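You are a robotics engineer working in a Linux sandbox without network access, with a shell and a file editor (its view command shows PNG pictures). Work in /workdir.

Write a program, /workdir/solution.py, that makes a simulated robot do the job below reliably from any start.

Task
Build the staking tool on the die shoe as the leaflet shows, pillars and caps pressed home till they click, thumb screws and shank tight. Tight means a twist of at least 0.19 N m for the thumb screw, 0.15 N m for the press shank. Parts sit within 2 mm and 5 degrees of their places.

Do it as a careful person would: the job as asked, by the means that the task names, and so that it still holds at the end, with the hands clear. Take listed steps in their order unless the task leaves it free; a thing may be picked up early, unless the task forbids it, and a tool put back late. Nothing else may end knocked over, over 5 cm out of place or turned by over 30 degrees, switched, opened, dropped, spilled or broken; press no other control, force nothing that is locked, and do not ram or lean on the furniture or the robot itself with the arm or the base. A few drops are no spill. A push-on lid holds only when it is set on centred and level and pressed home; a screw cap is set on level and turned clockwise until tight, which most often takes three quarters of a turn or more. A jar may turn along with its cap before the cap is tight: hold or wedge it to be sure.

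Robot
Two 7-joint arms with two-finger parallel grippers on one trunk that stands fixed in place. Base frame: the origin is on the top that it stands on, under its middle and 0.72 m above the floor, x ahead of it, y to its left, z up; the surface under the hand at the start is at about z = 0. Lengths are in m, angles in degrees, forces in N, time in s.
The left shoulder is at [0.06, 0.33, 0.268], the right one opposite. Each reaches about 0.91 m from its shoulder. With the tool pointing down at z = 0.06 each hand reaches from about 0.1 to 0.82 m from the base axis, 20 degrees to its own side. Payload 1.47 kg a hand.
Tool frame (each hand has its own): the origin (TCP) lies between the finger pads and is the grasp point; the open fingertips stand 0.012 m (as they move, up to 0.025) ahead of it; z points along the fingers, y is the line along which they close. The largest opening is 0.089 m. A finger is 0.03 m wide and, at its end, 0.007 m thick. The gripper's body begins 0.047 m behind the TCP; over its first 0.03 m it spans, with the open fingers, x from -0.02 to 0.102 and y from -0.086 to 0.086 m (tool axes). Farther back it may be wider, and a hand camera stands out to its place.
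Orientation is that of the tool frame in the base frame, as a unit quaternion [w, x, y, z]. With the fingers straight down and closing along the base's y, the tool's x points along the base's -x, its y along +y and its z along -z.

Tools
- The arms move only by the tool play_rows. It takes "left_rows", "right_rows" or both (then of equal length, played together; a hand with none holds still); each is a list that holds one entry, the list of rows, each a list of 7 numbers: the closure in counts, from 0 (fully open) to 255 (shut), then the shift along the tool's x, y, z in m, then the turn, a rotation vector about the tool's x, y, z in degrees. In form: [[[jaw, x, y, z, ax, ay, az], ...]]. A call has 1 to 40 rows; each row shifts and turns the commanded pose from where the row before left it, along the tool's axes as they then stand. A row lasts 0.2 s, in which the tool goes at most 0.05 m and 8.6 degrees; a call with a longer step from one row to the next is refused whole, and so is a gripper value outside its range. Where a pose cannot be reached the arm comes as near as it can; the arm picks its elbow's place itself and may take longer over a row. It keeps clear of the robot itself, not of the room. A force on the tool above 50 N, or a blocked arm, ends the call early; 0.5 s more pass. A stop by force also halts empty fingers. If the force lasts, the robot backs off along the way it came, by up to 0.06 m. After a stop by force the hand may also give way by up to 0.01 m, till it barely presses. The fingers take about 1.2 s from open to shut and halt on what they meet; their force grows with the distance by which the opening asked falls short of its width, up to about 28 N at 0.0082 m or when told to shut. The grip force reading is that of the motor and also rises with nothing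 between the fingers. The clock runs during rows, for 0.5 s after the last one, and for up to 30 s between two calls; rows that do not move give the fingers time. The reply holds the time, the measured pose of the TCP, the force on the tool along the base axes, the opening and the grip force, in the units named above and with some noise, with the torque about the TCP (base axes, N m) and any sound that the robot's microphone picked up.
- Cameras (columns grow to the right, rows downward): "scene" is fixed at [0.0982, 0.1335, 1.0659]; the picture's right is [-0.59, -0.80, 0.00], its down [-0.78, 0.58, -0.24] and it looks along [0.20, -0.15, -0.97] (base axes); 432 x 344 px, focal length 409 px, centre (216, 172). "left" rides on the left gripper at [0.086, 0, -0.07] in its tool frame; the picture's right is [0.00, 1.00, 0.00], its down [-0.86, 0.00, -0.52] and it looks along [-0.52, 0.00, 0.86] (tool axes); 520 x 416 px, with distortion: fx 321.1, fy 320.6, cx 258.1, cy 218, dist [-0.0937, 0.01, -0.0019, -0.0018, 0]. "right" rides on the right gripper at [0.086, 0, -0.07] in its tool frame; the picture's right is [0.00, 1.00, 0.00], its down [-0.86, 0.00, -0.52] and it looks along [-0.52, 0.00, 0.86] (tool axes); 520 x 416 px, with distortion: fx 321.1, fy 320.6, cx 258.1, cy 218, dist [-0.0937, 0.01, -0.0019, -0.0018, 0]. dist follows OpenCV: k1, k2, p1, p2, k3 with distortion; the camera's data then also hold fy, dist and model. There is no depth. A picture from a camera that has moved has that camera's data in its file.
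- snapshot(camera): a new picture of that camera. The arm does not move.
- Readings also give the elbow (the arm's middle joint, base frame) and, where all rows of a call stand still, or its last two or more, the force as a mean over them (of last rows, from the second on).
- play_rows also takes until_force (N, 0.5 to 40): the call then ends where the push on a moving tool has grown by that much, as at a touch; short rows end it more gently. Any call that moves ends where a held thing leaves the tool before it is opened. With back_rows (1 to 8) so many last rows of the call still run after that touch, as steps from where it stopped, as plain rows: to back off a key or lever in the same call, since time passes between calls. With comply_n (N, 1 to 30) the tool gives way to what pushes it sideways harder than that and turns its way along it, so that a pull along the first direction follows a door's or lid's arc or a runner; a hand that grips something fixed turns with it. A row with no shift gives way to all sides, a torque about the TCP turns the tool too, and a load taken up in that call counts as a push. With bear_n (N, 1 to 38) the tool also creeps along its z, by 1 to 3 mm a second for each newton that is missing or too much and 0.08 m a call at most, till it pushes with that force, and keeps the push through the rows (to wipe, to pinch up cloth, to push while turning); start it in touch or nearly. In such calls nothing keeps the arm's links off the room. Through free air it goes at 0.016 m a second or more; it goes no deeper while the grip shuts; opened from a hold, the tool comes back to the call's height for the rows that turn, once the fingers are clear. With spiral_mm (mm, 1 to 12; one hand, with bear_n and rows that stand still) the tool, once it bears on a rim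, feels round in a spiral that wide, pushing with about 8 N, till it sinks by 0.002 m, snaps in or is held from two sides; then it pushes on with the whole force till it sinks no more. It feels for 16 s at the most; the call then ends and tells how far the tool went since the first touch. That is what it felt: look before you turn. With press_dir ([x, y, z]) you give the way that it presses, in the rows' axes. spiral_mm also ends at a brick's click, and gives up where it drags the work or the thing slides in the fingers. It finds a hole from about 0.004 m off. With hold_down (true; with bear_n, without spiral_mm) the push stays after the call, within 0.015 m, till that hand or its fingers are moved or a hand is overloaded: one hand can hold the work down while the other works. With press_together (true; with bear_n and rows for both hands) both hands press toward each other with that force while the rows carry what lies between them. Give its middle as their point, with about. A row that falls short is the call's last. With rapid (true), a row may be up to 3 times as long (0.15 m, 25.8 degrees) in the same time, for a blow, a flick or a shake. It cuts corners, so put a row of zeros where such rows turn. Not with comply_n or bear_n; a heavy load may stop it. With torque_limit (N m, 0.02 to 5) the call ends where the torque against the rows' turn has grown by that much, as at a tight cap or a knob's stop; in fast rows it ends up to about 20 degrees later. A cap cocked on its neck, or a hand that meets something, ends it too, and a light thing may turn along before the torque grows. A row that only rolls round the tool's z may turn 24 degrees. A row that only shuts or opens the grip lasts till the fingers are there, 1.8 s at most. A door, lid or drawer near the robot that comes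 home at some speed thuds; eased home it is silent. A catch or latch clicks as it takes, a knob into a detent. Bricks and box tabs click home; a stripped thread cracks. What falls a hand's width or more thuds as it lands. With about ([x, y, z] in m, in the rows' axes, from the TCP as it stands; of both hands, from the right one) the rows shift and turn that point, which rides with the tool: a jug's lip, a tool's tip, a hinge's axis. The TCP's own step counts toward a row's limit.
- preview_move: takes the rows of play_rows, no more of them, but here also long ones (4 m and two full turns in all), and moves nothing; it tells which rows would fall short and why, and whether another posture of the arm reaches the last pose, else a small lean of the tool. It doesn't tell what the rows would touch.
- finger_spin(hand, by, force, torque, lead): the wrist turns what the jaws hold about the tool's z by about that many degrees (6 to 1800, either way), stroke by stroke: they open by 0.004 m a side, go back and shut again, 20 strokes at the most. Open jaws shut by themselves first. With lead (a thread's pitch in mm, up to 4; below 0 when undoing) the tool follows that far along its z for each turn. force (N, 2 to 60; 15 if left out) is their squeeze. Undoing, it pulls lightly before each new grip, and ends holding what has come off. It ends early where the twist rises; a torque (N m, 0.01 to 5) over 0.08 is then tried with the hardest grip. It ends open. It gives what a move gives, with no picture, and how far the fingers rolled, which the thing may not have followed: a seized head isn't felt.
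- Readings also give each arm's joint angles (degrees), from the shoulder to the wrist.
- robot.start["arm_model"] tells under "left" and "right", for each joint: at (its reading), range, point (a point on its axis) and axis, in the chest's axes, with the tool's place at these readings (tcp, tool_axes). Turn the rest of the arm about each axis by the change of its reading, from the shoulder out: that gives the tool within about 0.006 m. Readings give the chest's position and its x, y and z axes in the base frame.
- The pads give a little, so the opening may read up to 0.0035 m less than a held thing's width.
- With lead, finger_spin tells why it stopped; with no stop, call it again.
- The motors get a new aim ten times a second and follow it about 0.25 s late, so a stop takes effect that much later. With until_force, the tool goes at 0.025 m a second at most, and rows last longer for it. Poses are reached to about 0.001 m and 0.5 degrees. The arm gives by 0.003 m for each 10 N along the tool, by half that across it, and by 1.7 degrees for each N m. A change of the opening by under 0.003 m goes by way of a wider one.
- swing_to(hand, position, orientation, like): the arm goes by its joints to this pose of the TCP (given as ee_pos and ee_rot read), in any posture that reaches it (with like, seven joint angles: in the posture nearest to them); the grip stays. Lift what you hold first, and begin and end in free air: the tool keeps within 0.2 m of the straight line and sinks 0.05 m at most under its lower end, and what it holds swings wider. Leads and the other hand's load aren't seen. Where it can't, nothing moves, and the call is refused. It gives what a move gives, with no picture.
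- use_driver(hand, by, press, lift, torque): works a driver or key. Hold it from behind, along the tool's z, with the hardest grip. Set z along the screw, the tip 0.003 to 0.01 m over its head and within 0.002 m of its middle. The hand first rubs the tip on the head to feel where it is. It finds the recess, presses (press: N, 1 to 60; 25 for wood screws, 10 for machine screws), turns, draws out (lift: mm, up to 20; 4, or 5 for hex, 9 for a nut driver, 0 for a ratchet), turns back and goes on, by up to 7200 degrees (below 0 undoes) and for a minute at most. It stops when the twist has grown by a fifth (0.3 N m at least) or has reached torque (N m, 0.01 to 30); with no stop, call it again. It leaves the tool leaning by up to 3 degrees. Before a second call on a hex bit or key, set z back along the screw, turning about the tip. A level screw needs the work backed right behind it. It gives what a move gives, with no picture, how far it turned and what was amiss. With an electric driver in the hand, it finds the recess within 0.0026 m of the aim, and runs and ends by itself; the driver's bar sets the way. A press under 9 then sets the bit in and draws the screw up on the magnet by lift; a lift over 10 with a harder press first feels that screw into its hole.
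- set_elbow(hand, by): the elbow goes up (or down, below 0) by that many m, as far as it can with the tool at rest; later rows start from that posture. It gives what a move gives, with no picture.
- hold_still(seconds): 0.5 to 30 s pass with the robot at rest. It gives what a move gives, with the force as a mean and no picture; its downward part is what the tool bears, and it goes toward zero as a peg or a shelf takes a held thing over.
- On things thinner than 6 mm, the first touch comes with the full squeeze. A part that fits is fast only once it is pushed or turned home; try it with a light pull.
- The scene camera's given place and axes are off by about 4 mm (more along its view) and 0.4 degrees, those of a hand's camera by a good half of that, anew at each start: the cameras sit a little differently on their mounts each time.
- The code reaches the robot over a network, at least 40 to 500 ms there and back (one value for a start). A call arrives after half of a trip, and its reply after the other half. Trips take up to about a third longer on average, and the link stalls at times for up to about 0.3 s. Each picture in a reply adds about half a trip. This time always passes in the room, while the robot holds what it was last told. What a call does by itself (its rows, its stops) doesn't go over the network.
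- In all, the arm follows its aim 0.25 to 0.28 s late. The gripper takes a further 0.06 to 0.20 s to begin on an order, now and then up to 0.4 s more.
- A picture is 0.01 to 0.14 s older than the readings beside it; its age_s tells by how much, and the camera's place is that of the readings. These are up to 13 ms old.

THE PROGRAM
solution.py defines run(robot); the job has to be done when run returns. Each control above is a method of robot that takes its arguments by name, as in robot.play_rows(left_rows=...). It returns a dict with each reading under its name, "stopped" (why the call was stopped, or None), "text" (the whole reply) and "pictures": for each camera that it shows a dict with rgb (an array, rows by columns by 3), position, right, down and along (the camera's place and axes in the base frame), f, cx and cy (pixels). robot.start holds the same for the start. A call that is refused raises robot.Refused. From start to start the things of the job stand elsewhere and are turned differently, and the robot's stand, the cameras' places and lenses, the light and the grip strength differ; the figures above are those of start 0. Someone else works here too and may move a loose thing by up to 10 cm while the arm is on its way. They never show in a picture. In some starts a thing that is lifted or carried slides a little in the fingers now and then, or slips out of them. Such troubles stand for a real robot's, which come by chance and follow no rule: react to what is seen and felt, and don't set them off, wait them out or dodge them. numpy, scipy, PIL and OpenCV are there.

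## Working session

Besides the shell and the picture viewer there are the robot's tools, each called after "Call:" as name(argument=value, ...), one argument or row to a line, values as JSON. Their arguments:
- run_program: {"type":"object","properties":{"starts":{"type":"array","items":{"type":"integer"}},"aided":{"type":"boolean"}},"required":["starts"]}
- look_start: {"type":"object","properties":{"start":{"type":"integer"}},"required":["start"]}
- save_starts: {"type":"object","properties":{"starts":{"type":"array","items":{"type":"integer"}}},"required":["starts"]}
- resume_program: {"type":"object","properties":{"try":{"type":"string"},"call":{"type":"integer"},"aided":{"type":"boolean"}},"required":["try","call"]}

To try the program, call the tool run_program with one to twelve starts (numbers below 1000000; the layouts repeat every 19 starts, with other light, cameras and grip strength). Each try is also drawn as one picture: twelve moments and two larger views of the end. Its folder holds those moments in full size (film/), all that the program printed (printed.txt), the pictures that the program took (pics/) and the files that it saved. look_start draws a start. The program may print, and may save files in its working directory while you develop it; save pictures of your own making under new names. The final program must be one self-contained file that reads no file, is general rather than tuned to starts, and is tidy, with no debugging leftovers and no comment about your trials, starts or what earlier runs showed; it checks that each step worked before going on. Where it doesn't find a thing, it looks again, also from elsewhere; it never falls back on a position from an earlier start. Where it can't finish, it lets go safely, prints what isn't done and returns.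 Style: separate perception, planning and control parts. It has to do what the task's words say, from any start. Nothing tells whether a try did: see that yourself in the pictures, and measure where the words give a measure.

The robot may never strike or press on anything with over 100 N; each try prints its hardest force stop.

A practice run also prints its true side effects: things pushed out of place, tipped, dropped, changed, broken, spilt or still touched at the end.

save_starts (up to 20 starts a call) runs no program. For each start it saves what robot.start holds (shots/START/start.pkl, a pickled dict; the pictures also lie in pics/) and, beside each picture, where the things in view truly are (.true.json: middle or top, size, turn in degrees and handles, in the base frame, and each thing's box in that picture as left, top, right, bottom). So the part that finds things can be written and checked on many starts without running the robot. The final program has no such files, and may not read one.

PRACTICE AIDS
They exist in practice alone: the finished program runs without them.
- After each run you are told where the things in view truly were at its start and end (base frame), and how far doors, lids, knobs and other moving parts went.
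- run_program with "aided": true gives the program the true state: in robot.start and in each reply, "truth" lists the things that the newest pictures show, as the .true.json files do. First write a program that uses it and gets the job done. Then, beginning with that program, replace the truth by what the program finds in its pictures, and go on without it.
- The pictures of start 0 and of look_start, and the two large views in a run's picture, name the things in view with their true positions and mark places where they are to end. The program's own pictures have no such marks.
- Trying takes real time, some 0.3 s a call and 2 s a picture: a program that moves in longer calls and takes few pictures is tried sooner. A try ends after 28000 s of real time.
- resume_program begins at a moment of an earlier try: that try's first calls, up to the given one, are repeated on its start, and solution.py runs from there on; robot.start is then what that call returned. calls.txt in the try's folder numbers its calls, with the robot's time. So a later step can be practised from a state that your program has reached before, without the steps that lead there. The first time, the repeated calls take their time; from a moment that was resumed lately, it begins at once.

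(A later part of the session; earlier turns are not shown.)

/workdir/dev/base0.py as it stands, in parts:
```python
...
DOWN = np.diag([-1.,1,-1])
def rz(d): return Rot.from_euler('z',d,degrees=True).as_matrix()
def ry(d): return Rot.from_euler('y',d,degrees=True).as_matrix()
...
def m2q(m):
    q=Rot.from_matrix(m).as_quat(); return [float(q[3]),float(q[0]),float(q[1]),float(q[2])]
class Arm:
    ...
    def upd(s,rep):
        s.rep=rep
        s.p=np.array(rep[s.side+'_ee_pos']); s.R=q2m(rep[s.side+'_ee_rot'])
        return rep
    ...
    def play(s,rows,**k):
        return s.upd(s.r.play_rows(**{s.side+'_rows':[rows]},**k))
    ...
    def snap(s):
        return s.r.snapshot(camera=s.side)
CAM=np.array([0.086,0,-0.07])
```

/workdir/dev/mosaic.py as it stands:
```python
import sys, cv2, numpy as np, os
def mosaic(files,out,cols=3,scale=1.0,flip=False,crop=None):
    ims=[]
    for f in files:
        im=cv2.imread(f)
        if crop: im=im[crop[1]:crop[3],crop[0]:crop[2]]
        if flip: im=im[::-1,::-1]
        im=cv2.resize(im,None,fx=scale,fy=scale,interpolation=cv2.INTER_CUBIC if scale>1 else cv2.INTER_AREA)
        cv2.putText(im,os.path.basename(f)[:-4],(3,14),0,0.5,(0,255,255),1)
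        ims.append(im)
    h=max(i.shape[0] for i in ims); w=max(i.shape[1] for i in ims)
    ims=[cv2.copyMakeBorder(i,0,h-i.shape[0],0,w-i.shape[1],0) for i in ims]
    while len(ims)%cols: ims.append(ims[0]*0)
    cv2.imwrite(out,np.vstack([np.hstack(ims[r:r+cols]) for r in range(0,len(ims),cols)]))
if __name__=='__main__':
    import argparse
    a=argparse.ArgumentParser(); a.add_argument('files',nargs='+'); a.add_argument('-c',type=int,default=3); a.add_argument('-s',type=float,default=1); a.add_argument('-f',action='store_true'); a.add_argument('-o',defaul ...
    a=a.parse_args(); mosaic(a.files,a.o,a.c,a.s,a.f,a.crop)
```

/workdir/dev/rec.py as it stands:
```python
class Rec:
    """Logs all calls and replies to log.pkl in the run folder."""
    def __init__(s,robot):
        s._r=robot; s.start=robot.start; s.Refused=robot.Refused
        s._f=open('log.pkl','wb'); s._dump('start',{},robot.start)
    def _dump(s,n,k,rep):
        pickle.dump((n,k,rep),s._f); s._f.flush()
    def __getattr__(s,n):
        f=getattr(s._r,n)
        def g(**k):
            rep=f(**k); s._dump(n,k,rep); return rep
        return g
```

```bash
cd /workdir; head -66 runs/004_start0/printed.txt; cd runs/004_start0/pics; python3 /workdir/dev/mosaic.py -c 6 -s 0.6 $(ls *_right.png | tail -n +2) $(ls *_left.png | tail -n +2)
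```

```text
[-0.001   0.0786 -0.0001]
[-0.0028  0.1579  0.0015]
[-0.0006  0.238   0.0028]
[-0.0005  0.2376  0.003 ] 4.9
[-0.0005  0.2376  0.003 ] 5.8
[-0.0005  0.2376  0.003 ] 6.6
[-0.0005  0.2376  0.003 ] 7.5
[-0.0005  0.2376  0.003 ] 8.3
[-0.0005  0.2376  0.003 ] 9.2
[-0.0006  0.2375  0.0017] 10.1
[-0.0008  0.239   0.0019] 10.9
[-0.0007  0.2389  0.0019] 12.6
[-0.001   0.2391  0.0007] 13.4
[-0.0018  0.2393  0.    ] 14.3
[-0.0018  0.2392 -0.0001] 15.2
go left [0.3  0.45 0.3 ] err mm [-1.2  0.5 -2.2] deg [-0.1146 -0.1146  0.    ] None 16.6 [42.5, -65.4, -39.7, 137.7, -36.0, 99.3, -163.3]
go right [ 0.3472 -0.025   0.1675] err mm [ 0.599  -0.2     1.1574] deg [0.0309 0.0742 0.1103] None 18.5 [88.1, 24.1, -58.9, 108.7, 33.7, 90.3, -163.4]
   settled [ 1.399  -1.3     1.6574] [ 0.1103  0.1845 -0.0309] [360.0, -10.0]
go right [ 0.3472 -0.025   0.0975] err mm [ 3.0969  0.3    -1.8423] deg [-0.3002 -0.0361  0.203 ] None 21.1 [84.2, 32.3, -54.0, 111.4, 39.5, 83.6, -168.9]
   settled [ 3.2969  0.1    -1.3423] [-0.1104 -0.1466  0.0309] [360.0, -10.0]
go right [ 0.2944 -0.025   0.1233] err mm [-3.2471 -0.2    -1.2434] deg [ 0.2266  0.2396 -0.2316] None 24.1 [114.7, -14.2, -62.3, 142.8, -15.8, 45.7, -115.3]
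   settled [-3.4471 -0.1    -1.3434] [-0.1171 -0.2187 -0.2279] [300.0, -90.0]
go right [ 0.2919 -0.0431  0.1407] err mm [-1.131   0.669   2.2363] deg [0.2348 0.0887 0.1755] None 27.4 [116.6, -25.9, -63.6, 142.7, -28.4, 54.2, -151.7]
   settled [-1.231   0.669   2.1363] [ 0.2787 -0.0172  0.176 ] [350.0, -50.0]
go right [ 0.31   -0.0401  0.1424] err mm [ 1.      0.514  -1.5393] deg [0.0116 0.4087 0.0588] None 31.0 [142.7, -57.0, -78.0, 132.6, -56.8, 82.3, -175.5]
   settled [ 0.8     0.714  -1.7393] [-0.1546  0.2427 -0.0133] [360.0, 0.0]
go right [0.31   0.0122 0.1175] err mm [ 0.9    -7.8025  3.1576] deg [ 4.101   0.2467 -0.3214] None 34.0 [175.3, -66.2, -89.8, 108.2, -61.0, 109.4, -167.0]
   settled [ 0.9    -8.2025  3.2576] [ 4.0032  0.1906 -0.2217] [340.0, -10.0]
go right [ 0.2546 -0.025   0.13  ] err mm [-1.1048  0.6    -0.0066] deg [-0.0274 -0.0311  0.2275] None 38.8 [142.2, -57.0, -70.9, 147.3, -69.8, 77.0, -67.0]
   settled [-1.2048  0.6    -0.1066] [ 0.0863 -0.0311  0.2412] [260.0, -110.0]
go right [ 0.2919 -0.0069  0.1407] err mm [ 1.969  -0.569   0.9363] deg [-0.1539 -0.3181 -0.0295] None 42.2 [142.8, -55.9, -78.1, 134.8, -56.9, 73.3, -38.4]
   settled [ 1.769  -0.569   0.9363] [-0.1528 -0.3187  0.0764] [250.0, -140.0]
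go right [ 0.31   -0.0099  0.1424] err mm [-0.4     0.186  -0.1393] deg [-0.0072  0.2516 -0.1486] None 45.6 [135.1, -50.2, -78.1, 138.1, -53.8, 62.0, 0.5]
   settled [-0.4     0.286  -0.1393] [ 0.0692  0.3278 -0.0632] [210.0, -190.0]
go right [ 0.31   -0.0622  0.1175] err mm [-0.8     1.2025  0.6576] deg [-0.1714 -0.2995  0.1686] None 48.5 [106.6, -67.8, -84.6, 158.5, -72.1, 40.5, -9.0]
   settled [-0.4     1.0025  0.4576] [-0.3276 -0.2996  0.1686] [270.0, -170.0]
go right [ 0.3758 -0.025   0.124 ] err mm [ 1.5611 -1.1    -1.1769] deg [ 0.2713  0.3128 -0.2405] None 53.1 [157.3, -84.7, -89.4, 91.8, -39.8, 104.9, -104.3]
   settled [ 1.1611 -0.9    -1.1769] [ 0.2261  0.2675 -0.3457] [310.0, -80.0]
go right [ 0.3  -0.45  0.3 ] err mm [-3.5 -0.1  4.2] deg [-0.1146 -0.2292 -0.1146] None 57.8 [84.6, -96.6, -33.9, 131.4, -50.7, 133.9, -131.1]
go left [ 0.3472 -0.025   0.1675] err mm [ 0.299   0.3    -0.5426] deg [ 0.3002  0.0742 -0.2029] None 61.2 [74.1, 24.2, -39.0, 101.6, 31.5, 88.5, -155.1]
   settled [ 0.599   0.6    -0.6426] [-0.0309  0.0742 -0.1103] [20.0, -350.0]
go left [ 0.3472 -0.025   0.0975] err mm [ 0.7969  0.4    -0.8423] deg [ 0.0795  0.2156 -0.1413] None 63.8 [72.8, 30.7, -37.1, 104.9, 35.9, 81.4, -160.2]
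   settled [ 0.3969  0.5    -0.5423] [-0.0309  0.1845 -0.1103] [20.0, -350.0]
go left [ 0.2944 -0.025   0.1233] err mm [ 1.7529 -0.6     1.3566] deg [ 0.     -0.2187  0.    ] None 66.7 [98.0, 1.1, -42.0, 134.4, 2.2, 45.4, -125.5]
   settled [ 1.7529 -0.8     1.1566] [ 0.     -0.2187  0.    ] [50.0, -300.0]
go left [ 0.2919 -0.0431  0.1407] err mm [-0.431  -1.731   0.5363] deg [ 0.2605 -0.2728  0.1781] None 70.1 [96.9, 1.4, -39.1, 131.1, 2.4, 47.7, -78.6]
   settled [-0.331  -1.631   0.5363] [ 0.2158 -0.1685  0.0279] [90.0, -250.0]
go left [ 0.31   -0.0401  0.1424] err mm [-0.5     2.314   1.9607] deg [-0.3164  0.0986  0.3192] None 73.6 [92.8, -2.0, -38.2, 135.1, 3.9, 41.2, -37.9]
   settled [-1.      2.214   1.8607] [-0.2355  0.0177  0.3236] [130.0, -210.0]
go left [0.31   0.0122 0.1175] err mm [ 0.2    -1.4025 -1.5424] deg [ 0.1714  0.2809 -0.4991] None 76.6 [103.1, -18.6, -56.9, 157.6, 31.8, 12.3, -75.7]
   settled [ 0.3    -1.6025 -1.5424] [ 0.3276  0.1686 -0.2996] [170.0, -270.0]
go left [ 0.2546 -0.025   0.13  ] err mm [-0.8048  1.2     0.2934] deg [-0.1137 -0.1448 -0.0137] None 81.3 [94.6, -8.2, -28.5, 144.0, -26.2, 40.4, -94.2]
   settled [-0.7048  1.2     0.2934] [-0.1412 -0.1448  0.2137] [80.0, -270.0]
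go left [ 0.2919 -0.0069  0.1407] err mm [ 0.469   1.231  -0.0637] deg [-0.234   0.087  -0.0257] None 84.8 [101.4, -5.6, -45.9, 136.5, -4.7, 48.6, -166.2]
   settled [0.369  1.331  0.5363] [-0.3398  0.1309 -0.0246] [10.0, -340.0]
go left [ 0.31   -0.0099  0.1424] err mm [-0.5    -1.414  -0.9393] deg [ 0.1546  0.0897 -0.1574] None 88.3 [154.0, -50.2, -85.0, 125.1, -53.1, 78.1, -175.5]
   settled [-0.5    -0.714  -0.0393] [ 0.4782 -0.0721 -0.1662] [0.0, -360.0]
go left [ 0.31   -0.0622  0.1175] err mm [-0.6    23.1025 11.7576] deg [-11.7926  -0.0782  -0.0219] None 91.1 [175.3, -55.6, -94.5, 108.9, -55.1, 95.2, -171.5]
   settled [-0.5    23.6025 11.5576] [-11.7926  -0.0782  -0.0219] [10.0, -340.0]
go left [ 0.3758 -0.025   0.124 ] err mm [-63.1389 -12.8      5.5231] deg [-20.5545 -20.6325 -85.4442] None 93.5 [175.1, -64.5, -89.5, 106.8, -60.2, 102.4, -166.5]
   settled [-63.3389 -12.5      5.4231] [-20.5545 -20.6325 -85.4442] [10.0, -340.0]
go left [0.3  0.45 0.3 ] err mm [-0.2  0.2 -1.8] deg [ 0.4584 -0.2292 -0.3438] None 99.0 [74.8, -90.3, -38.3, 133.5, -49.7, 125.1, -139.1]
```

View /workdir/tmp/m.png

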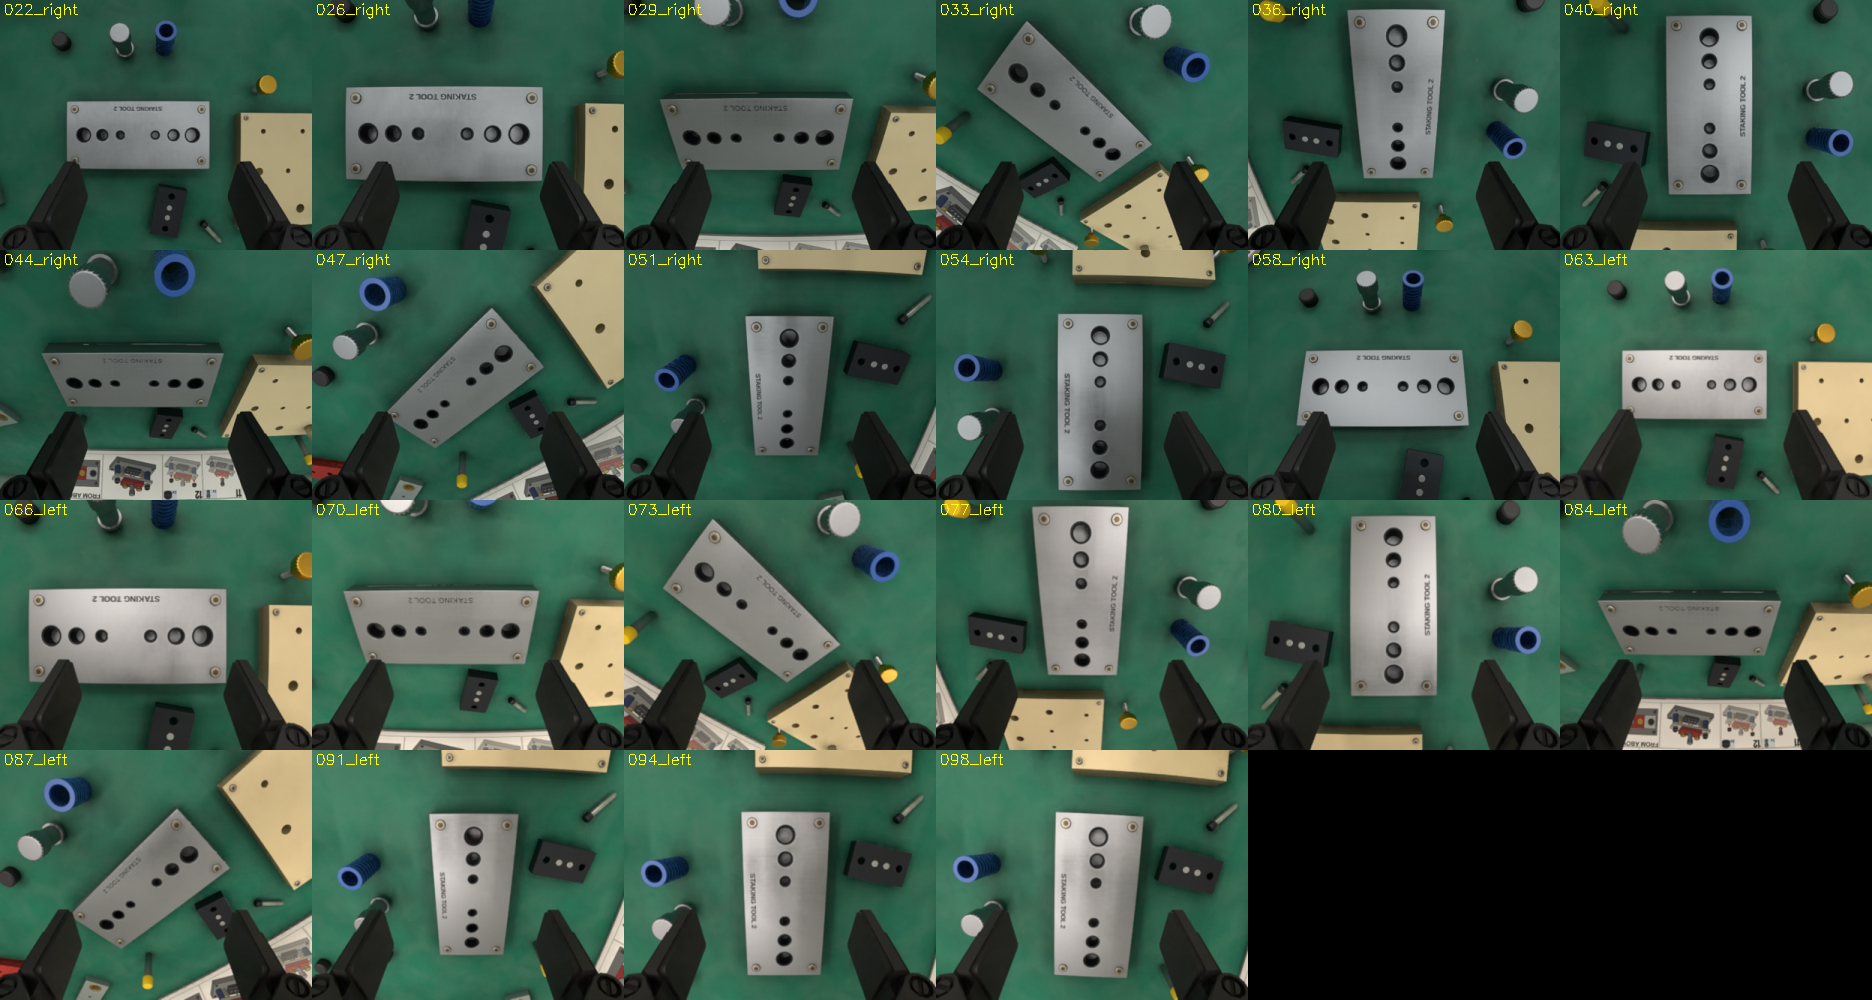

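```bash
cd /workdir; cat > dev/tools.py <<'E'
import pickle, numpy as np, cv2, json, glob, os
def load(path):
    out=[]
    with open(path if path.endswith('.pkl') else path+'/log.pkl','rb') as f:
        while True:
            try: out.append(pickle.load(f))
            except EOFError: break
    return out
def pics(log):
    return [(i,c,p) for i,(n,k,r) in enumerate(log) for c,p in r.get('pictures',{}).items()]
def proj(p,X):
    R=np.array([p['right'],p['down'],p['along']]); c=(np.asarray(X)-p['position'])@R.T
    x=c[...,0]/c[...,2]; y=c[...,1]/c[...,2]
    k1,k2,p1,p2,_=p.get('dist',np.zeros(5)); r=x*x+y*y; g=1+k1*r+k2*r*r
    return np.stack([p['f']*(x*g+2*p1*x*y+p2*(r+2*x*x))+p['cx'],p.get('fy',p['f'])*(y*g+p1*(r+2*y*y)+2*p2*x*y)+p['cy']],-1)
def ortho(p,c,z,w,h,res,yaw=0):
    a=np.radians(yaw); ex=np.array([np.cos(a),np.sin(a),0]); ey=np.array([-np.sin(a),np.cos(a),0])
    u,v=np.meshgrid(np.arange(-w/2,w/2,res),np.arange(-h/2,h/2,res))
    X=np.array([c[0],c[1],z])-u[...,None]*ey-v[...,None]*ex
    q=proj(p,X).astype(np.float32)
    return cv2.remap(p['rgb'],q[...,0],q[...,1],cv2.INTER_CUBIC)
def save(path,rgb): cv2.imwrite(path,np.ascontiguousarray(rgb[:,:,::-1]))
def grid(ims,cols):
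    ims=list(ims)
    h=max(i.shape[0] for i in ims); w=max(i.shape[1] for i in ims)
    ims=[cv2.copyMakeBorder(i,0,h-i.shape[0],0,w-i.shape[1],0) for i in ims]
    while len(ims)%cols: ims.append(ims[0]*0)
    return np.vstack([np.hstack(ims[r:r+cols]) for r in range(0,len(ims),cols)])
E
cat > tmp/a.py <<'E'
import sys; sys.path.insert(0,'dev')
from tools import *
log=load('runs/004_start0'); P=pics(log)[3:]
ims=[ortho(P[i][2],[0.31,-0.025],0.022,0.22,0.11,0.00025) for i in (1,2,9,12)]
save('tmp/m.png',grid(ims,2))
print(P[0][2].keys(), log[P[0][0]][2]['text'],log[P[0][0]][2]['taken'])
print(log[-1][2]['truth'][:2])
E
python3 tmp/a.py
```

```text
dict_keys(['position', 'right', 'down', 'along', 'f', 'cx', 'cy', 'fy', 'dist', 'model', 'age_s', 'rgb']) taken 
[{'name': 'anvil block', 'centre': [0.424, -0.009, 0.008], 'size': [0.068, 0.04, 0.016], 'yaw': 169.0, 'tilt': 0, 'foot_top_z': [0.0, 0.016]}, {'name': 'punch plate', 'centre': [0.429, -0.344, 0.006], 'size': [0.176, 0.044, 0.012], 'yaw': -71.0, 'tilt': 0, 'foot_top_z': [0.0, 0.012]}]
```

View /workdir/tmp/m.png

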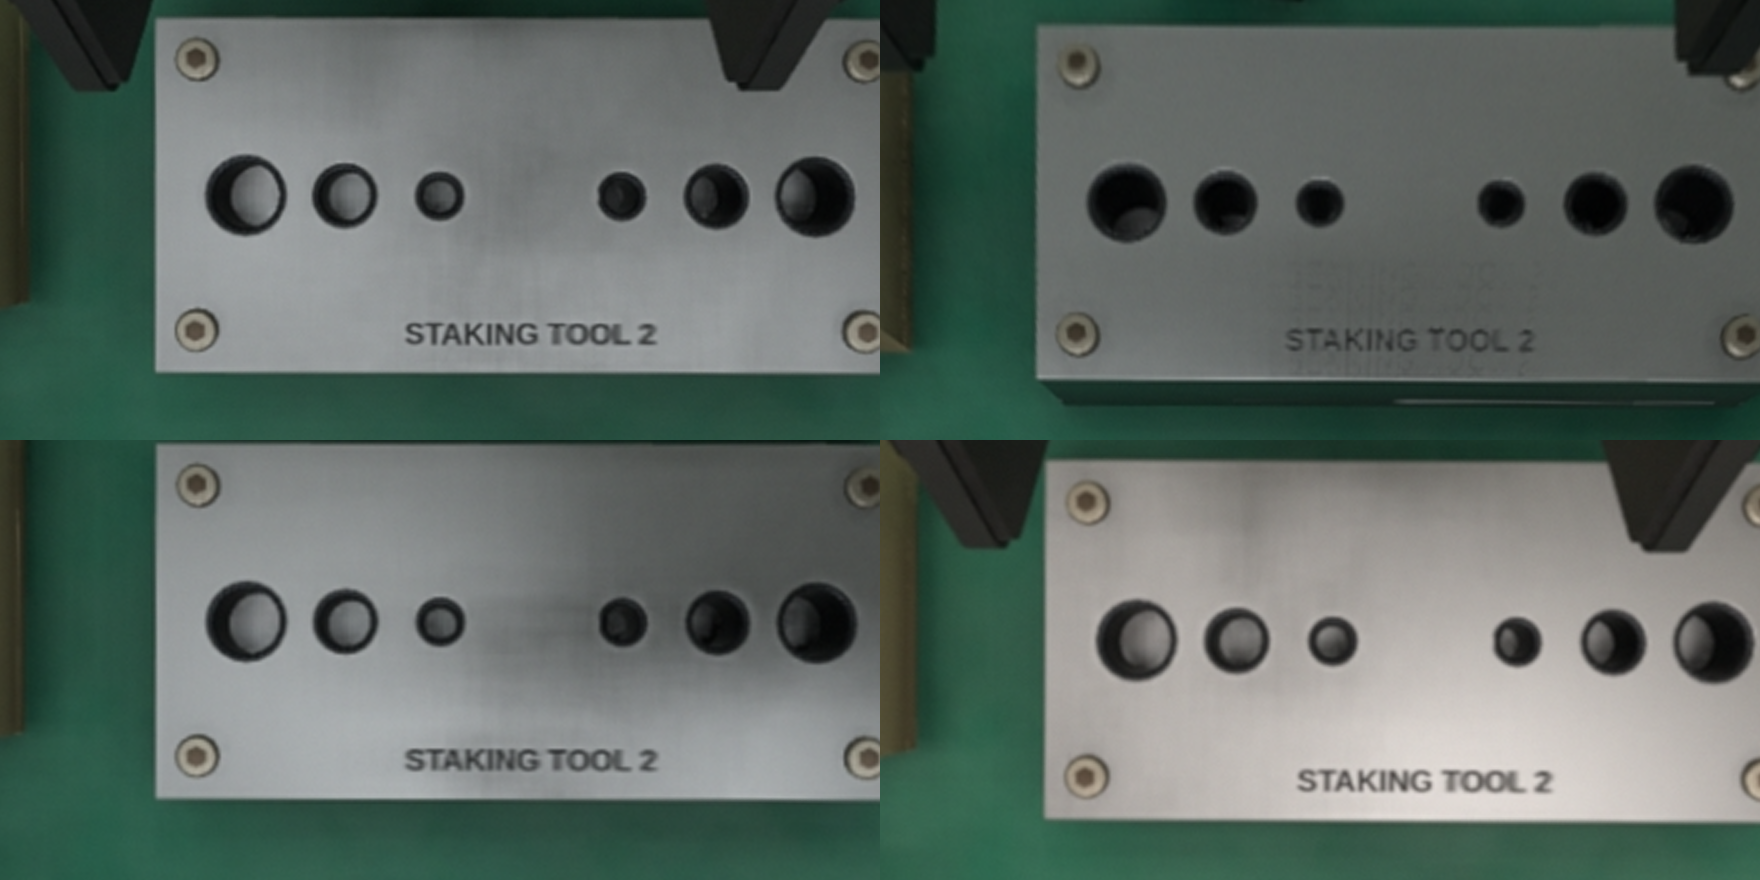

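```bash
cd /workdir; cat > tmp/ba.py <<'E'
import sys; sys.path.insert(0,'dev')
from tools import *
from scipy.optimize import least_squares
from scipy.spatial.transform import Rotation as Rot
from scipy.ndimage import map_coordinates, gaussian_filter1d
np.set_printoptions(precision=3,suppress=True,linewidth=150)
log=load('runs/004_start0'); P=pics(log)[3:]
hs=np.array([71,46.5,22.7,-22.7,-46.5,-71])/1000; rs=np.array([10,8,6,6,8,10])/1000
obs=[]
for idx,(i,c,p) in enumerate(P):
    g=p['rgb'].astype(float).mean(2)
    # coarse
    best=None
    th=np.linspace(0,2*np.pi,24,endpoint=False); ring=np.stack([np.cos(th),np.sin(th),0*th],1)
    def samp(X):
        q=proj(p,X); return map_coordinates(g,[q[...,1],q[...,0]],order=1,mode='nearest')
    C0=np.array([[0.316,-0.0475+h,0.022] for h in hs])
    for dx in np.arange(-8,9)*1e-3:
        for dy in np.arange(-8,9)*1e-3:
            C=C0+[dx,dy,0]
            s=(samp(C[:,None]+ring*(rs+0.001)[:,None,None])-samp(C[:,None]+ring*(rs-0.001)[:,None,None])).mean()
            if best is None or s>best[0]: best=(s,C)
    for k,Cc in enumerate(best[1]):
        Cc=Cc.copy(); r=rs[k]
        for it in range(3):
            th=np.linspace(0,2*np.pi,48,endpoint=False); ring=np.stack([np.cos(th),np.sin(th),0*th],1)
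            t=np.arange(-2,2.01,0.1)*1e-3
            v=samp(Cc+ring[:,None]*(r+t)[None,:,None])
            d=gaussian_filter1d(v,3,axis=1,order=1)
            j=d[:,3:-3].argmax(1)+3; a=np.arange(48)
            off=0.5*(d[a,j-1]-d[a,j+1])/(d[a,j-1]-2*d[a,j]+d[a,j+1]-1e-9)
            e=t[j]+np.clip(off,-1,1)*1e-4
            A=np.c_[ring[:,:2],np.ones(48)]; w=np.ones(48)
            for _ in range(5):
                x=np.linalg.lstsq(A*w[:,None],e*w,rcond=None)[0]; res=e-A@x; w=1/np.sqrt(1+(res/1.5e-4)**2)
            Cc[:2]+=x[:2]; r+=x[2]
        obs.append((idx,k,proj(p,Cc),r,res.std()))
def corr(p,m):
    R=np.array([p['right'],p['down'],p['along']]).T
    R2=R@Rot.from_rotvec(m[3:6]).as_matrix()
    q=dict(p); q['position']=p['position']+R@m[:3]; q['right'],q['down'],q['along']=R2.T
    if len(m)>6: q['f']=p['f']*(1+m[6]); q['fy']=p['fy']*(1+m[6]); q['cx']=p['cx']+m[7]; q['cy']=p['cy']+m[8]
    return q
for nm in (6,9):
    def f(x):
        m={'left':x[:nm],'right':x[nm:2*nm]}; X=x[2*nm:].reshape(6,3)
        cams=[corr(p,m[c]) for i,c,p in P]
        return np.concatenate([proj(cams[i],X[k])-uv for i,k,uv,_,_ in obs])
    r=least_squares(f,np.r_[np.zeros(2*nm),C0.ravel()],loss='soft_l1',f_scale=0.3,x_scale='jac')
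    print('rms',r.fun.std()); print(r.x[:2*nm].reshape(2,nm)*np.array([1e3]*3+[57.3]*3+[100,1,1])[:nm]); print(r.x[2*nm:].reshape(6,3)*1e3)
    e=r.fun.reshape(-1,6,2); print(np.c_[e.mean(1),e.std(1)].T)
print(np.array([o[3] for o in obs]).reshape(-1,6).mean(0)*1e3)
E
python3 tmp/ba.py
```

```text
rms 0.2296060960826747
[[ 1.488  3.228  2.4    0.042  0.053  0.705]
 [-1.979  1.816  0.346 -0.001  0.075  0.714]]
[[ 318.767   22.38    19.837]
 [ 318.389   -2.643   19.789]
 [ 317.982  -26.627   19.819]
 [ 317.254  -72.632   19.666]
 [ 316.875  -96.661   19.512]
 [ 316.481 -121.651   19.444]]
[[-0.335 -0.061  0.028 -0.046 -0.12  -0.286  0.286  0.188  0.335 -0.046  0.155 -0.078 -0.064  0.074 -0.048  0.138  0.28   0.131 -0.026 -0.063 -0.159
  -0.171]
 [-0.064 -0.009  0.246  0.039 -0.073 -0.031  0.304  0.253 -0.088 -0.611 -0.094  0.006  0.285 -0.316 -0.234 -0.169  0.325 -0.268 -0.154  0.269 -0.013
   0.177]
 [ 0.012  0.036  0.096  0.136  0.11   0.032  0.168  0.139  0.22   0.07   0.062  0.068  0.139  0.07   0.051  0.05   0.063  0.069  0.074  0.051  0.136
   0.111]
 [ 0.065  0.064  0.022  0.097  0.084  0.022  0.113  0.026  0.087  0.063  0.042  0.044  0.062  0.107  0.087  0.155  0.205  0.231  0.199  0.051  0.025
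   0.019]]
rms 0.21917333949855
[[ 1.438  3.441  2.979 -0.054 -0.067  0.723 -0.793 -0.733  0.847]
 [-1.934  1.605  0.549  0.584 -0.142  0.753 -0.55  -1.152 -3.622]]
[[ 318.84    22.585   19.862]
 [ 318.443   -2.549   19.815]
 [ 318.022  -26.644   19.829]
 [ 317.269  -72.9     19.658]
 [ 316.881  -97.089   19.486]
 [ 316.476 -122.263   19.403]]
[[-0.332 -0.067  0.018 -0.003 -0.138 -0.308  0.287  0.158  0.346 -0.024  0.153 -0.067 -0.041  0.071 -0.114  0.147  0.289  0.139  0.009 -0.07  -0.157
  -0.158]
 [-0.158  0.024  0.186  0.03  -0.063  0.049  0.239  0.237 -0.057 -0.413 -0.15   0.065  0.253 -0.279 -0.267 -0.276  0.246 -0.216 -0.13   0.274 -0.029
   0.148]
 [ 0.017  0.068  0.096  0.16   0.098  0.035  0.158  0.174  0.196  0.044  0.071  0.061  0.139  0.069  0.057  0.054  0.06   0.092  0.088  0.038  0.11
   0.087]
 [ 0.063  0.075  0.034  0.061  0.089  0.13   0.116  0.02   0.045  0.177  0.034  0.035  0.051  0.087  0.168  0.29   0.162  0.21   0.167  0.053  0.029
   0.015]]
[9.95  7.977 5.968 5.925 7.948 9.9  ]
```

```bash
cd /workdir; cat > dev/kin0.py <<'E'
class Kin:
    def __init__(s,start,side):
        m=start['arm_model'][side]
        s.at=np.radians(m['at']); s.lim=np.radians(m['range']); off=np.array(start['chest position'])
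        s.pt=np.array(m['point'])+off; s.ax=np.array(m['axis']); s.ax/=np.linalg.norm(s.ax,axis=1)[:,None]
        s.tcp=np.array(m['tcp'])+off; s.R0=np.array(m['tool_axes']).T; s.side=side
    def fk(s,q):
        R=np.eye(3); t=np.zeros(3); pts=[]; axs=[]
        for a,p,d in zip(s.ax,s.pt,q-s.at):
            pts.append(R@p+t); axs.append(R@a)
            Ri=cv2.Rodrigues(a*d)[0]; t=t+R@(p-Ri@p); R=R@Ri
        return R@s.tcp+t,R@s.R0,np.array(pts),np.array(axs)
    def ik(s,p,R,q,pref=None,n=60):
        q=q.copy()
        for i in range(n):
            pp,RR,pts,axs=s.fk(q)
            e=np.r_[p-pp,0.3*cv2.Rodrigues(R@RR.T)[0].ravel()]
            J=np.vstack([np.cross(axs,pp-pts).T,0.3*axs.T])
            Ji=J.T@np.linalg.inv(J@J.T+1e-4*np.eye(6))
            dq=Ji@e
            if pref is not None and i<n-8: dq+=(np.eye(7)-Ji@J)@((pref-q)*np.array([.3,.3,1,.1,.5,.1,0]))*0.3
            q=np.clip(q+dq*min(1,0.4/max(abs(dq).max(),1e-9)),s.lim[:,0]+0.05,s.lim[:,1]-0.05)
        return q,np.linalg.norm(e)
E
cat > tmp/k.py <<'E'
import sys; sys.path.insert(0,'dev')
from tools import *
exec(open('dev/base0.py').read()); exec(open('dev/kin0.py').read())
log=load('runs/004_start0')
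for side in ('left','right'):
    K=Kin(log[0][2],side)
    p,R,pts,axs=K.fk(np.zeros(7)); print(side,p,R,pts,axs,sep='\n')
    E=[]
    for n,k,r in log:
        if n=='play_rows':
            p,R,pts,_=K.fk(np.radians(r[side+'_joint angles'])); E.append(np.r_[p-r[side+'_ee_pos'],pts[3]-r[side+'_elbow']])
    print(np.abs(E).max(0),np.std(E,0))
for i in range(19):
    s=pickle.load(open(f'shots/{i}/start.pkl','rb')); print(s['left_joint angles'],s['right_joint angles'])
E
python3 tmp/k.py
```

```text
left
[-0.041   0.3301  1.1506]
[[-1.      0.0001 -0.0001]
 [-0.0001 -1.      0.    ]
 [-0.0001  0.      1.    ]]
[[ 0.0599  0.3301  0.2682]
 [ 0.0599  0.3301  0.2682]
 [ 0.0599  0.33    0.5612]
 [ 0.1124  0.3301  0.5613]
 [ 0.035   0.3301  0.9038]
 [ 0.035   0.3301  0.9038]
 [-0.041   0.3301  1.0008]]
[[ 0.      0.     -1.    ]
 [-0.0001  1.      0.    ]
 [-0.0001 -0.     -1.    ]
 [-0.0001  1.      0.    ]
 [-0.      0.     -1.    ]
 [-0.0001  1.     -0.    ]
 [ 0.0001 -0.     -1.    ]]
[0.0007 0.0007 0.0007 0.0031 0.0031 0.0045] [0.0002 0.0003 0.0002 0.0011 0.0016 0.0014]
right
[-0.0412 -0.33    1.1506]
[[-1.      0.0001 -0.0001]
 [-0.0001 -1.     -0.0001]
 [-0.0001 -0.0001  1.    ]]
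[[ 0.0599 -0.3299  0.2682]
 [ 0.0599 -0.3299  0.2682]
 [ 0.0599 -0.3299  0.5613]
 [ 0.1123 -0.3299  0.5613]
 [ 0.0348 -0.33    0.9038]
 [ 0.0348 -0.33    0.9038]
 [-0.0412 -0.33    1.0008]]
[[ 0.      0.      1.    ]
 [-0.0001  1.      0.    ]
 [-0.      0.      1.    ]
 [-0.0001  1.      0.0001]
 [-0.0001 -0.0001  1.    ]
 [-0.0001  1.      0.0001]
 [-0.0001 -0.0001  1.    ]]
[0.0007 0.0005 0.0006 0.0035 0.0032 0.004 ] [0.0003 0.0002 0.0003 0.0014 0.0014 0.0017]
[61.5, -27.1, -23.4, 121.2, -10.5, 84.0, -138.5] [78.8, -30.9, -50.0, 130.5, -24.4, 72.2, -138.9]
[-68.2, -22.2, 38.5, 122.9, 14.1, 75.3, 144.5] [41.9, 18.3, 4.7, 86.9, -1.5, 74.9, -133.2]
[52.5, -32.0, -18.1, 124.6, -9.5, 86.1, -142.4] [46.9, -8.6, -17.8, 116.7, -2.8, 71.5, -149.8]
[-71.3, -21.6, 39.0, 121.2, 13.9, 76.1, 142.4] [30.1, 10.2, 11.7, 90.8, -2.1, 79.2, -138.0]
[-44.7, -19.0, 16.6, 128.3, 5.7, 70.0, 149.0] [26.4, 20.9, 16.8, 79.7, -5.9, 80.3, -136.8]
[-40.2, -26.3, 18.1, 121.9, 8.0, 83.4, 155.2] [44.9, 4.9, 4.7, 99.3, -0.4, 75.9, -130.3]
[38.9, -13.4, -14.1, 127.1, -3.5, 65.9, -153.4] [75.7, -40.5, -42.2, 122.2, -25.9, 90.1, -139.0]
[78.2, -50.9, -46.0, 132.1, -33.9, 88.7, -134.1] [35.3, -9.8, 4.3, 117.2, 0.8, 72.5, -140.6]
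[22.1, 4.0, 13.2, 113.7, -1.0, 62.4, -144.3] [-59.1, -18.3, 45.2, 127.2, 14.1, 66.6, 159.0]
[28.0, -1.8, 3.5, 116.9, 0.1, 64.9, -148.6] [73.2, -44.8, -41.0, 125.9, -27.6, 90.8, -139.0]
[82.2, -39.5, -48.7, 126.2, -28.8, 83.2, -135.4] [48.5, -16.0, -10.4, 119.3, -2.9, 76.4, -140.9]
[39.4, -11.9, -13.5, 125.0, -3.0, 66.6, -152.7] [60.6, -31.5, -24.2, 127.8, -12.5, 81.6, -138.4]
[74.9, -24.4, -63.7, 117.7, -22.6, 74.8, -160.3] [46.4, -15.6, -8.4, 113.8, -2.3, 81.7, -141.4]
[40.8, -7.4, -11.7, 116.5, -1.6, 70.8, -150.3] [81.3, -28.3, -50.7, 127.1, -22.5, 73.0, -138.9]
[-55.5, -23.6, 17.8, 118.7, 7.1, 83.9, 140.1] [17.0, 19.9, 22.8, 86.4, -7.9, 75.3, -139.4]
[83.3, -36.1, -49.9, 125.4, -27.2, 80.9, -135.9] [37.6, -11.3, 1.5, 112.0, 0.3, 79.2, -141.0]
[61.3, -25.2, -23.1, 121.6, -9.7, 81.9, -138.4] [62.0, -36.7, -24.9, 126.2, -14.6, 88.0, -137.9]
[-31.7, -22.4, 11.5, 126.5, 4.5, 75.6, 157.8] [45.2, 4.1, 3.8, 92.9, -0.3, 82.9, -131.0]
[78.4, -58.7, -41.8, 129.7, -35.2, 99.1, -132.8] [46.2, -14.8, -7.9, 112.8, -2.0, 81.9, -141.1]
```

```bash
cd /workdir; cat > dev/exp0.py <<'E'
CAMR=np.array([[0,1,0],[-0.8549,0,-0.5188],[-0.5188,0,0.8549]]).T
def plan(A,p,R):
    K=A.K; sg=-1 if A.side=='left' else 1
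    d=np.array(p)-K.pt[0]; az=np.arctan2(d[1],d[0])*sg
    best=None
    for q7 in (-2,0,2):
        pref=np.array([az,0,0,2,0,1.2,q7])
        q,e=K.ik(np.array(p),R,pref,pref)
        c=e*1000+np.sum(((q-pref)*[1,0,1,0,.5,0,0])**2)+abs(q[6])*0.1
        if best is None or c<best[0]: best=(c,q,e)
    return best[1],best[2]
def swing(A,p,R):
    q,e=plan(A,p,R)
    try:
        rep=A.upd(A.r.swing_to(hand=A.side,position=list(map(float,p)),orientation=m2q(R),like=list(map(float,np.degrees(q)))))
        print('swing',A.side,np.array(p),'ik',round(e,4),np.degrees(q).round(),'got',rep[A.side+'_joint angles'],'err',(A.p-p)*1000,rep['time_s'],rep['stopped'])
        return True
    except A.r.Refused as ex:
        print('refused',A.side,p,np.degrees(q).round(),e,ex); return False
def viewpose(target,dist,yaw,pitch):
    R=rz(yaw)@ry(31.25-pitch)@DOWN
    return np.array(target)-R@CAMR[:,2]*dist-R@CAM,R
def setup(robot):
    robot=Rec(robot)
    L=Arm(robot,'left'); Rr=Arm(robot,'right')
    L.K=Kin(robot.start,'left'); Rr.K=Kin(robot.start,'right')
    return robot,L,Rr
def grip(A,j):
    A.jaw=j; return A.play([[j,0,0,0,0,0,0]])
E
cat dev/base0.py dev/rec.py dev/kin0.py dev/exp0.py > solution.py; cat >> solution.py <<'E'
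def run(robot):
    robot,L,Rr=setup(robot)
    swing(L,[0.3,0.15,0.2],rz(90)@DOWN)
    swing(Rr,*viewpose([0.3,0.15,0.26],0.3,90,80))
    Rr.snap()
    for yaw in (0,90,180):
        swing(L,[0.3,0.15,0.2],rz(yaw)@DOWN); 
        for j in (0,128,200,255):
            grip(L,j); print(j,L.rep['left_opening'],L.rep['left_finger_force'],L.rep['time_s']); Rr.snap()
    for j in range(0,256,15):
        grip(L,j); print(j,L.rep['left_opening'],L.rep['left_finger_force'],L.rep['time_s'])
        if j%45==0 or j==255: L.snap()
    swing(Rr,[0.3,-0.35,0.25],rz(-90)@DOWN)
    rng=np.random.default_rng(0)
    for i in range(8):
        p=np.array([0.3,0.05,0.15])+rng.uniform(-1,1,3)*[0.05,0.05,0.03]; R=rz(90)@DOWN
        for k in range(6):
            rows=L.rows(p,R,step=0.03 if i%2 else 0.008)
            L.play(rows+[[L.jaw,0,0,0,0,0,0]]*(i//4))
            print(i,k,len(rows),(L.p-p)*1000,Rot.from_matrix(L.R@R.T).as_rotvec(degrees=True).round(2),L.rep['time_s'])
    p=L.p.copy()
    for k in range(15):
        L.play([[L.jaw,0,0,0.001,0,0,0]]*3); print((L.p-p)*1000+[0,0,3*k+3])
    print(robot.preview_move(left_rows=[[[0,0,0.9,0,0,0,0]]]))
    print(robot.preview_move(left_rows=[[[0,0,0.1,0,0,0,0]]]))
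E
```

```text
(no output)
```

Call:
run_program(
  starts=[0],
)

```text
start 0: the program ran to its end; ended at 144 s after 121 calls; force stops 0; side effects: none; picture: runs/005_start0/film.png
truly, at the start (base frame, m): anvil block middle [0.424, -0.009, 0.008], turned 169.0 degrees; punch plate middle [0.429, -0.344, 0.006], turned -71.0 degrees; backing plate middle [0.28, -0.35, 0.008], turned 39.0 degrees; dowel pin middle [0.569, 0.206, 0.015], turned 123.0 degrees; stop post middle [0.416, -0.142, 0.029], turned -15.0 degrees; die spring middle [0.192, -0.014, 0.024], turned -108.0 degrees; staking punch middle [0.209, 0.367, 0.004], turned 62.0 degrees; dowel pin middle [0.295, 0.333, 0.015], turned -110.0 degrees; stop post middle [0.49, 0.263, 0.029], turned 170.0 degrees; die spring middle [0.299, -0.457, 0.024], turned -134.0 degrees; staking punch middle [0.459, 0.054, 0.004], turned -48.0 degrees; guide pillar middle [0.423, 0.285, 0.05], turned -90.0 degrees; thumb screw middle [0.46, 0.127, 0.02], turned 23.0 degrees; pillar cap middle [0.069, -0.194, 0.008], turned 174.0 degrees; guide pillar middle [0.423, 0.235, 0.05], turned -90.0 degrees; thumb screw middle [0.253, 0.117, 0.02], turned 132.0 degrees
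truly, at the end (base frame, m): anvil block middle [0.424, -0.009, 0.008], turned 169.0 degrees; punch plate middle [0.429, -0.344, 0.006], turned -71.0 degrees; backing plate middle [0.28, -0.35, 0.008], turned 39.0 degrees; stop post middle [0.416, -0.142, 0.029], turned -15.0 degrees; die spring middle [0.192, -0.014, 0.024], turned -108.0 degrees; staking punch middle [0.209, 0.367, 0.004], turned 62.0 degrees; dowel pin middle [0.295, 0.333, 0.015], turned -110.0 degrees; stop post middle [0.49, 0.263, 0.029], turned 170.0 degrees; die spring middle [0.299, -0.457, 0.024], turned -134.0 degrees; staking punch middle [0.459, 0.054, 0.004], turned -48.0 degrees; guide pillar middle [0.423, 0.285, 0.05], turned -90.0 degrees; thumb screw middle [0.46, 0.127, 0.02], turned 23.0 degrees; pillar cap middle [0.069, -0.194, 0.008], turned 174.0 degrees; guide pillar middle [0.423, 0.235, 0.05], turned -90.0 degrees; thumb screw middle [0.253, 0.117, 0.02], turned 132.0 degrees; pillar cap middle [0.184, -0.161, 0.008], turned -132.0 degrees
7] [ 0.08 -0.08 -0.16] 91.0
3 2 1 [ 0.0928 -0.0854  0.5357] [ 0.08 -0.08 -0.16] 91.9
3 3 1 [0.1928 0.1146 0.4357] [-0.4   0.24  0.4 ] 92.8
3 4 1 [-0.0072 -0.0854  0.5357] [-0.   -0.16 -0.16] 93.6
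3 5 1 [-0.9072  0.6146 -0.7643] [-0.   -0.16 -0.16] 94.5
4 0 12 [ 1.3596  0.1414 -1.0793] [-0.   -0.16 -0.16] 97.7
4 1 1 [-0.0404 -0.3586  0.3207] [0.16 0.32 0.49] 98.8
4 2 1 [-0.2404 -0.3586  1.2207] [-0.   -0.16 -0.16] 99.9
4 3 1 [-0.2404 -0.6586 -0.0793] [-0.   -0.16  0.  ] 100.9
4 4 1 [1.3596 1.0414 0.0207] [-0.08  0.24 -0.16] 102.0
4 5 1 [-1.2404 -0.2586  0.0207] [-0.16  0.16 -0.16] 103.0
5 0 4 [-2.8656 -0.5179 -1.4877] [ 0.08 -0.24  0.16] 104.7
5 1 1 [0.7344 0.0821 0.9123] [ 0.24 -0.08  0.32] 105.8
5 2 1 [0.9344 0.0821 1.0123] [-0.24  0.24 -0.32] 106.8
5 3 1 [ 0.1344  0.3821 -0.2877] [-0.24  0.24  0.32] 107.9
5 4 1 [ 0.0344  0.2821 -0.3877] [ 0.41 -0.24 -0.16] 109.0
5 5 1 [-0.2656 -0.6179 -0.3877] [ 0.    0.   -0.16] 110.0
6 0 7 [-0.5712 -0.1687  2.2008] [0.08 0.08 0.32] 112.3
6 1 1 [-0.8712  0.1313 -0.6992] [-0.16 -0.32 -0.16] 113.4
6 2 1 [ 0.8288  0.2313 -0.7992] [ 0.08  0.08 -0.16] 114.4
6 3 1 [0.8288 0.1313 0.2008] [0.08 0.08 0.32] 115.5
6 4 1 [-0.8712 -0.0687  0.1008] [ 0.08  0.08 -0.16] 116.6
6 5 1 [-0.0712  0.5313  0.0008] [ 0.08  0.08 -0.16] 117.6
7 0 2 [-0.2283 -0.3624 -1.0314] [-0.57 -0.08  0.  ] 118.9
7 1 1 [0.5717 0.2376 0.4686] [ 0.16 -0.    0.  ] 120.0
7 2 1 [-0.2283 -0.3624 -0.4314] [ 0.32 -0.    0.  ] 121.0
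7 3 1 [0.3717 0.6376 0.6686] [-0.49 -0.16  0.  ] 122.1
7 4 1 [-0.2283 -0.3624  0.5686] [ 0.32 -0.    0.  ] 123.2
7 5 1 [ 0.4717  0.3376 -0.9314] [-0.16  0.32  0.  ] 124.2
[ 0.1 -0.1 -0.1]
[-0.2  0.   0.4]
[ 0.4 -0.6  1. ]
[ 0.7 -0.6  0.5]
[ 0.6 -0.8  0.7]
[ 0.1 -0.1 -0.1]
[ 0.4 -0.4 -0.3]
[-0.6 -0.6  0.2]
[-0.5 -0.9 -0. ]
[-0.5 -0.8  0.7]
[ 0.6 -0.2  0.2]
[0.5 0.1 0.2]
[-0.2 -0.9  0.7]
[ 0.  -1.   0.7]
[ 0.4 -0.1  0.5]
{'stopped': None, 'text': "left hand would fall short: row 1 (row 1: the arm would meet the robot's body; short by 0.646 m and 0.0 degrees; no clear posture reaches the last pose from here; it does with the tool turned by [-21.0, 21.0, 0.0] degrees about the base axes)", 'left hand would fall short': "row 1 (row 1: the arm would meet the robot's body; short by 0.646 m and 0.0 degrees; no clear posture reaches the last pose from here; it does with the tool turned by [-21.0, 21.0, 0.0] degrees about the base axes)", 'pictures': {}}
{'stopped': None, 'text': 'every row is in reach', 'every row is in reach': '', 'pictures': {}}
```

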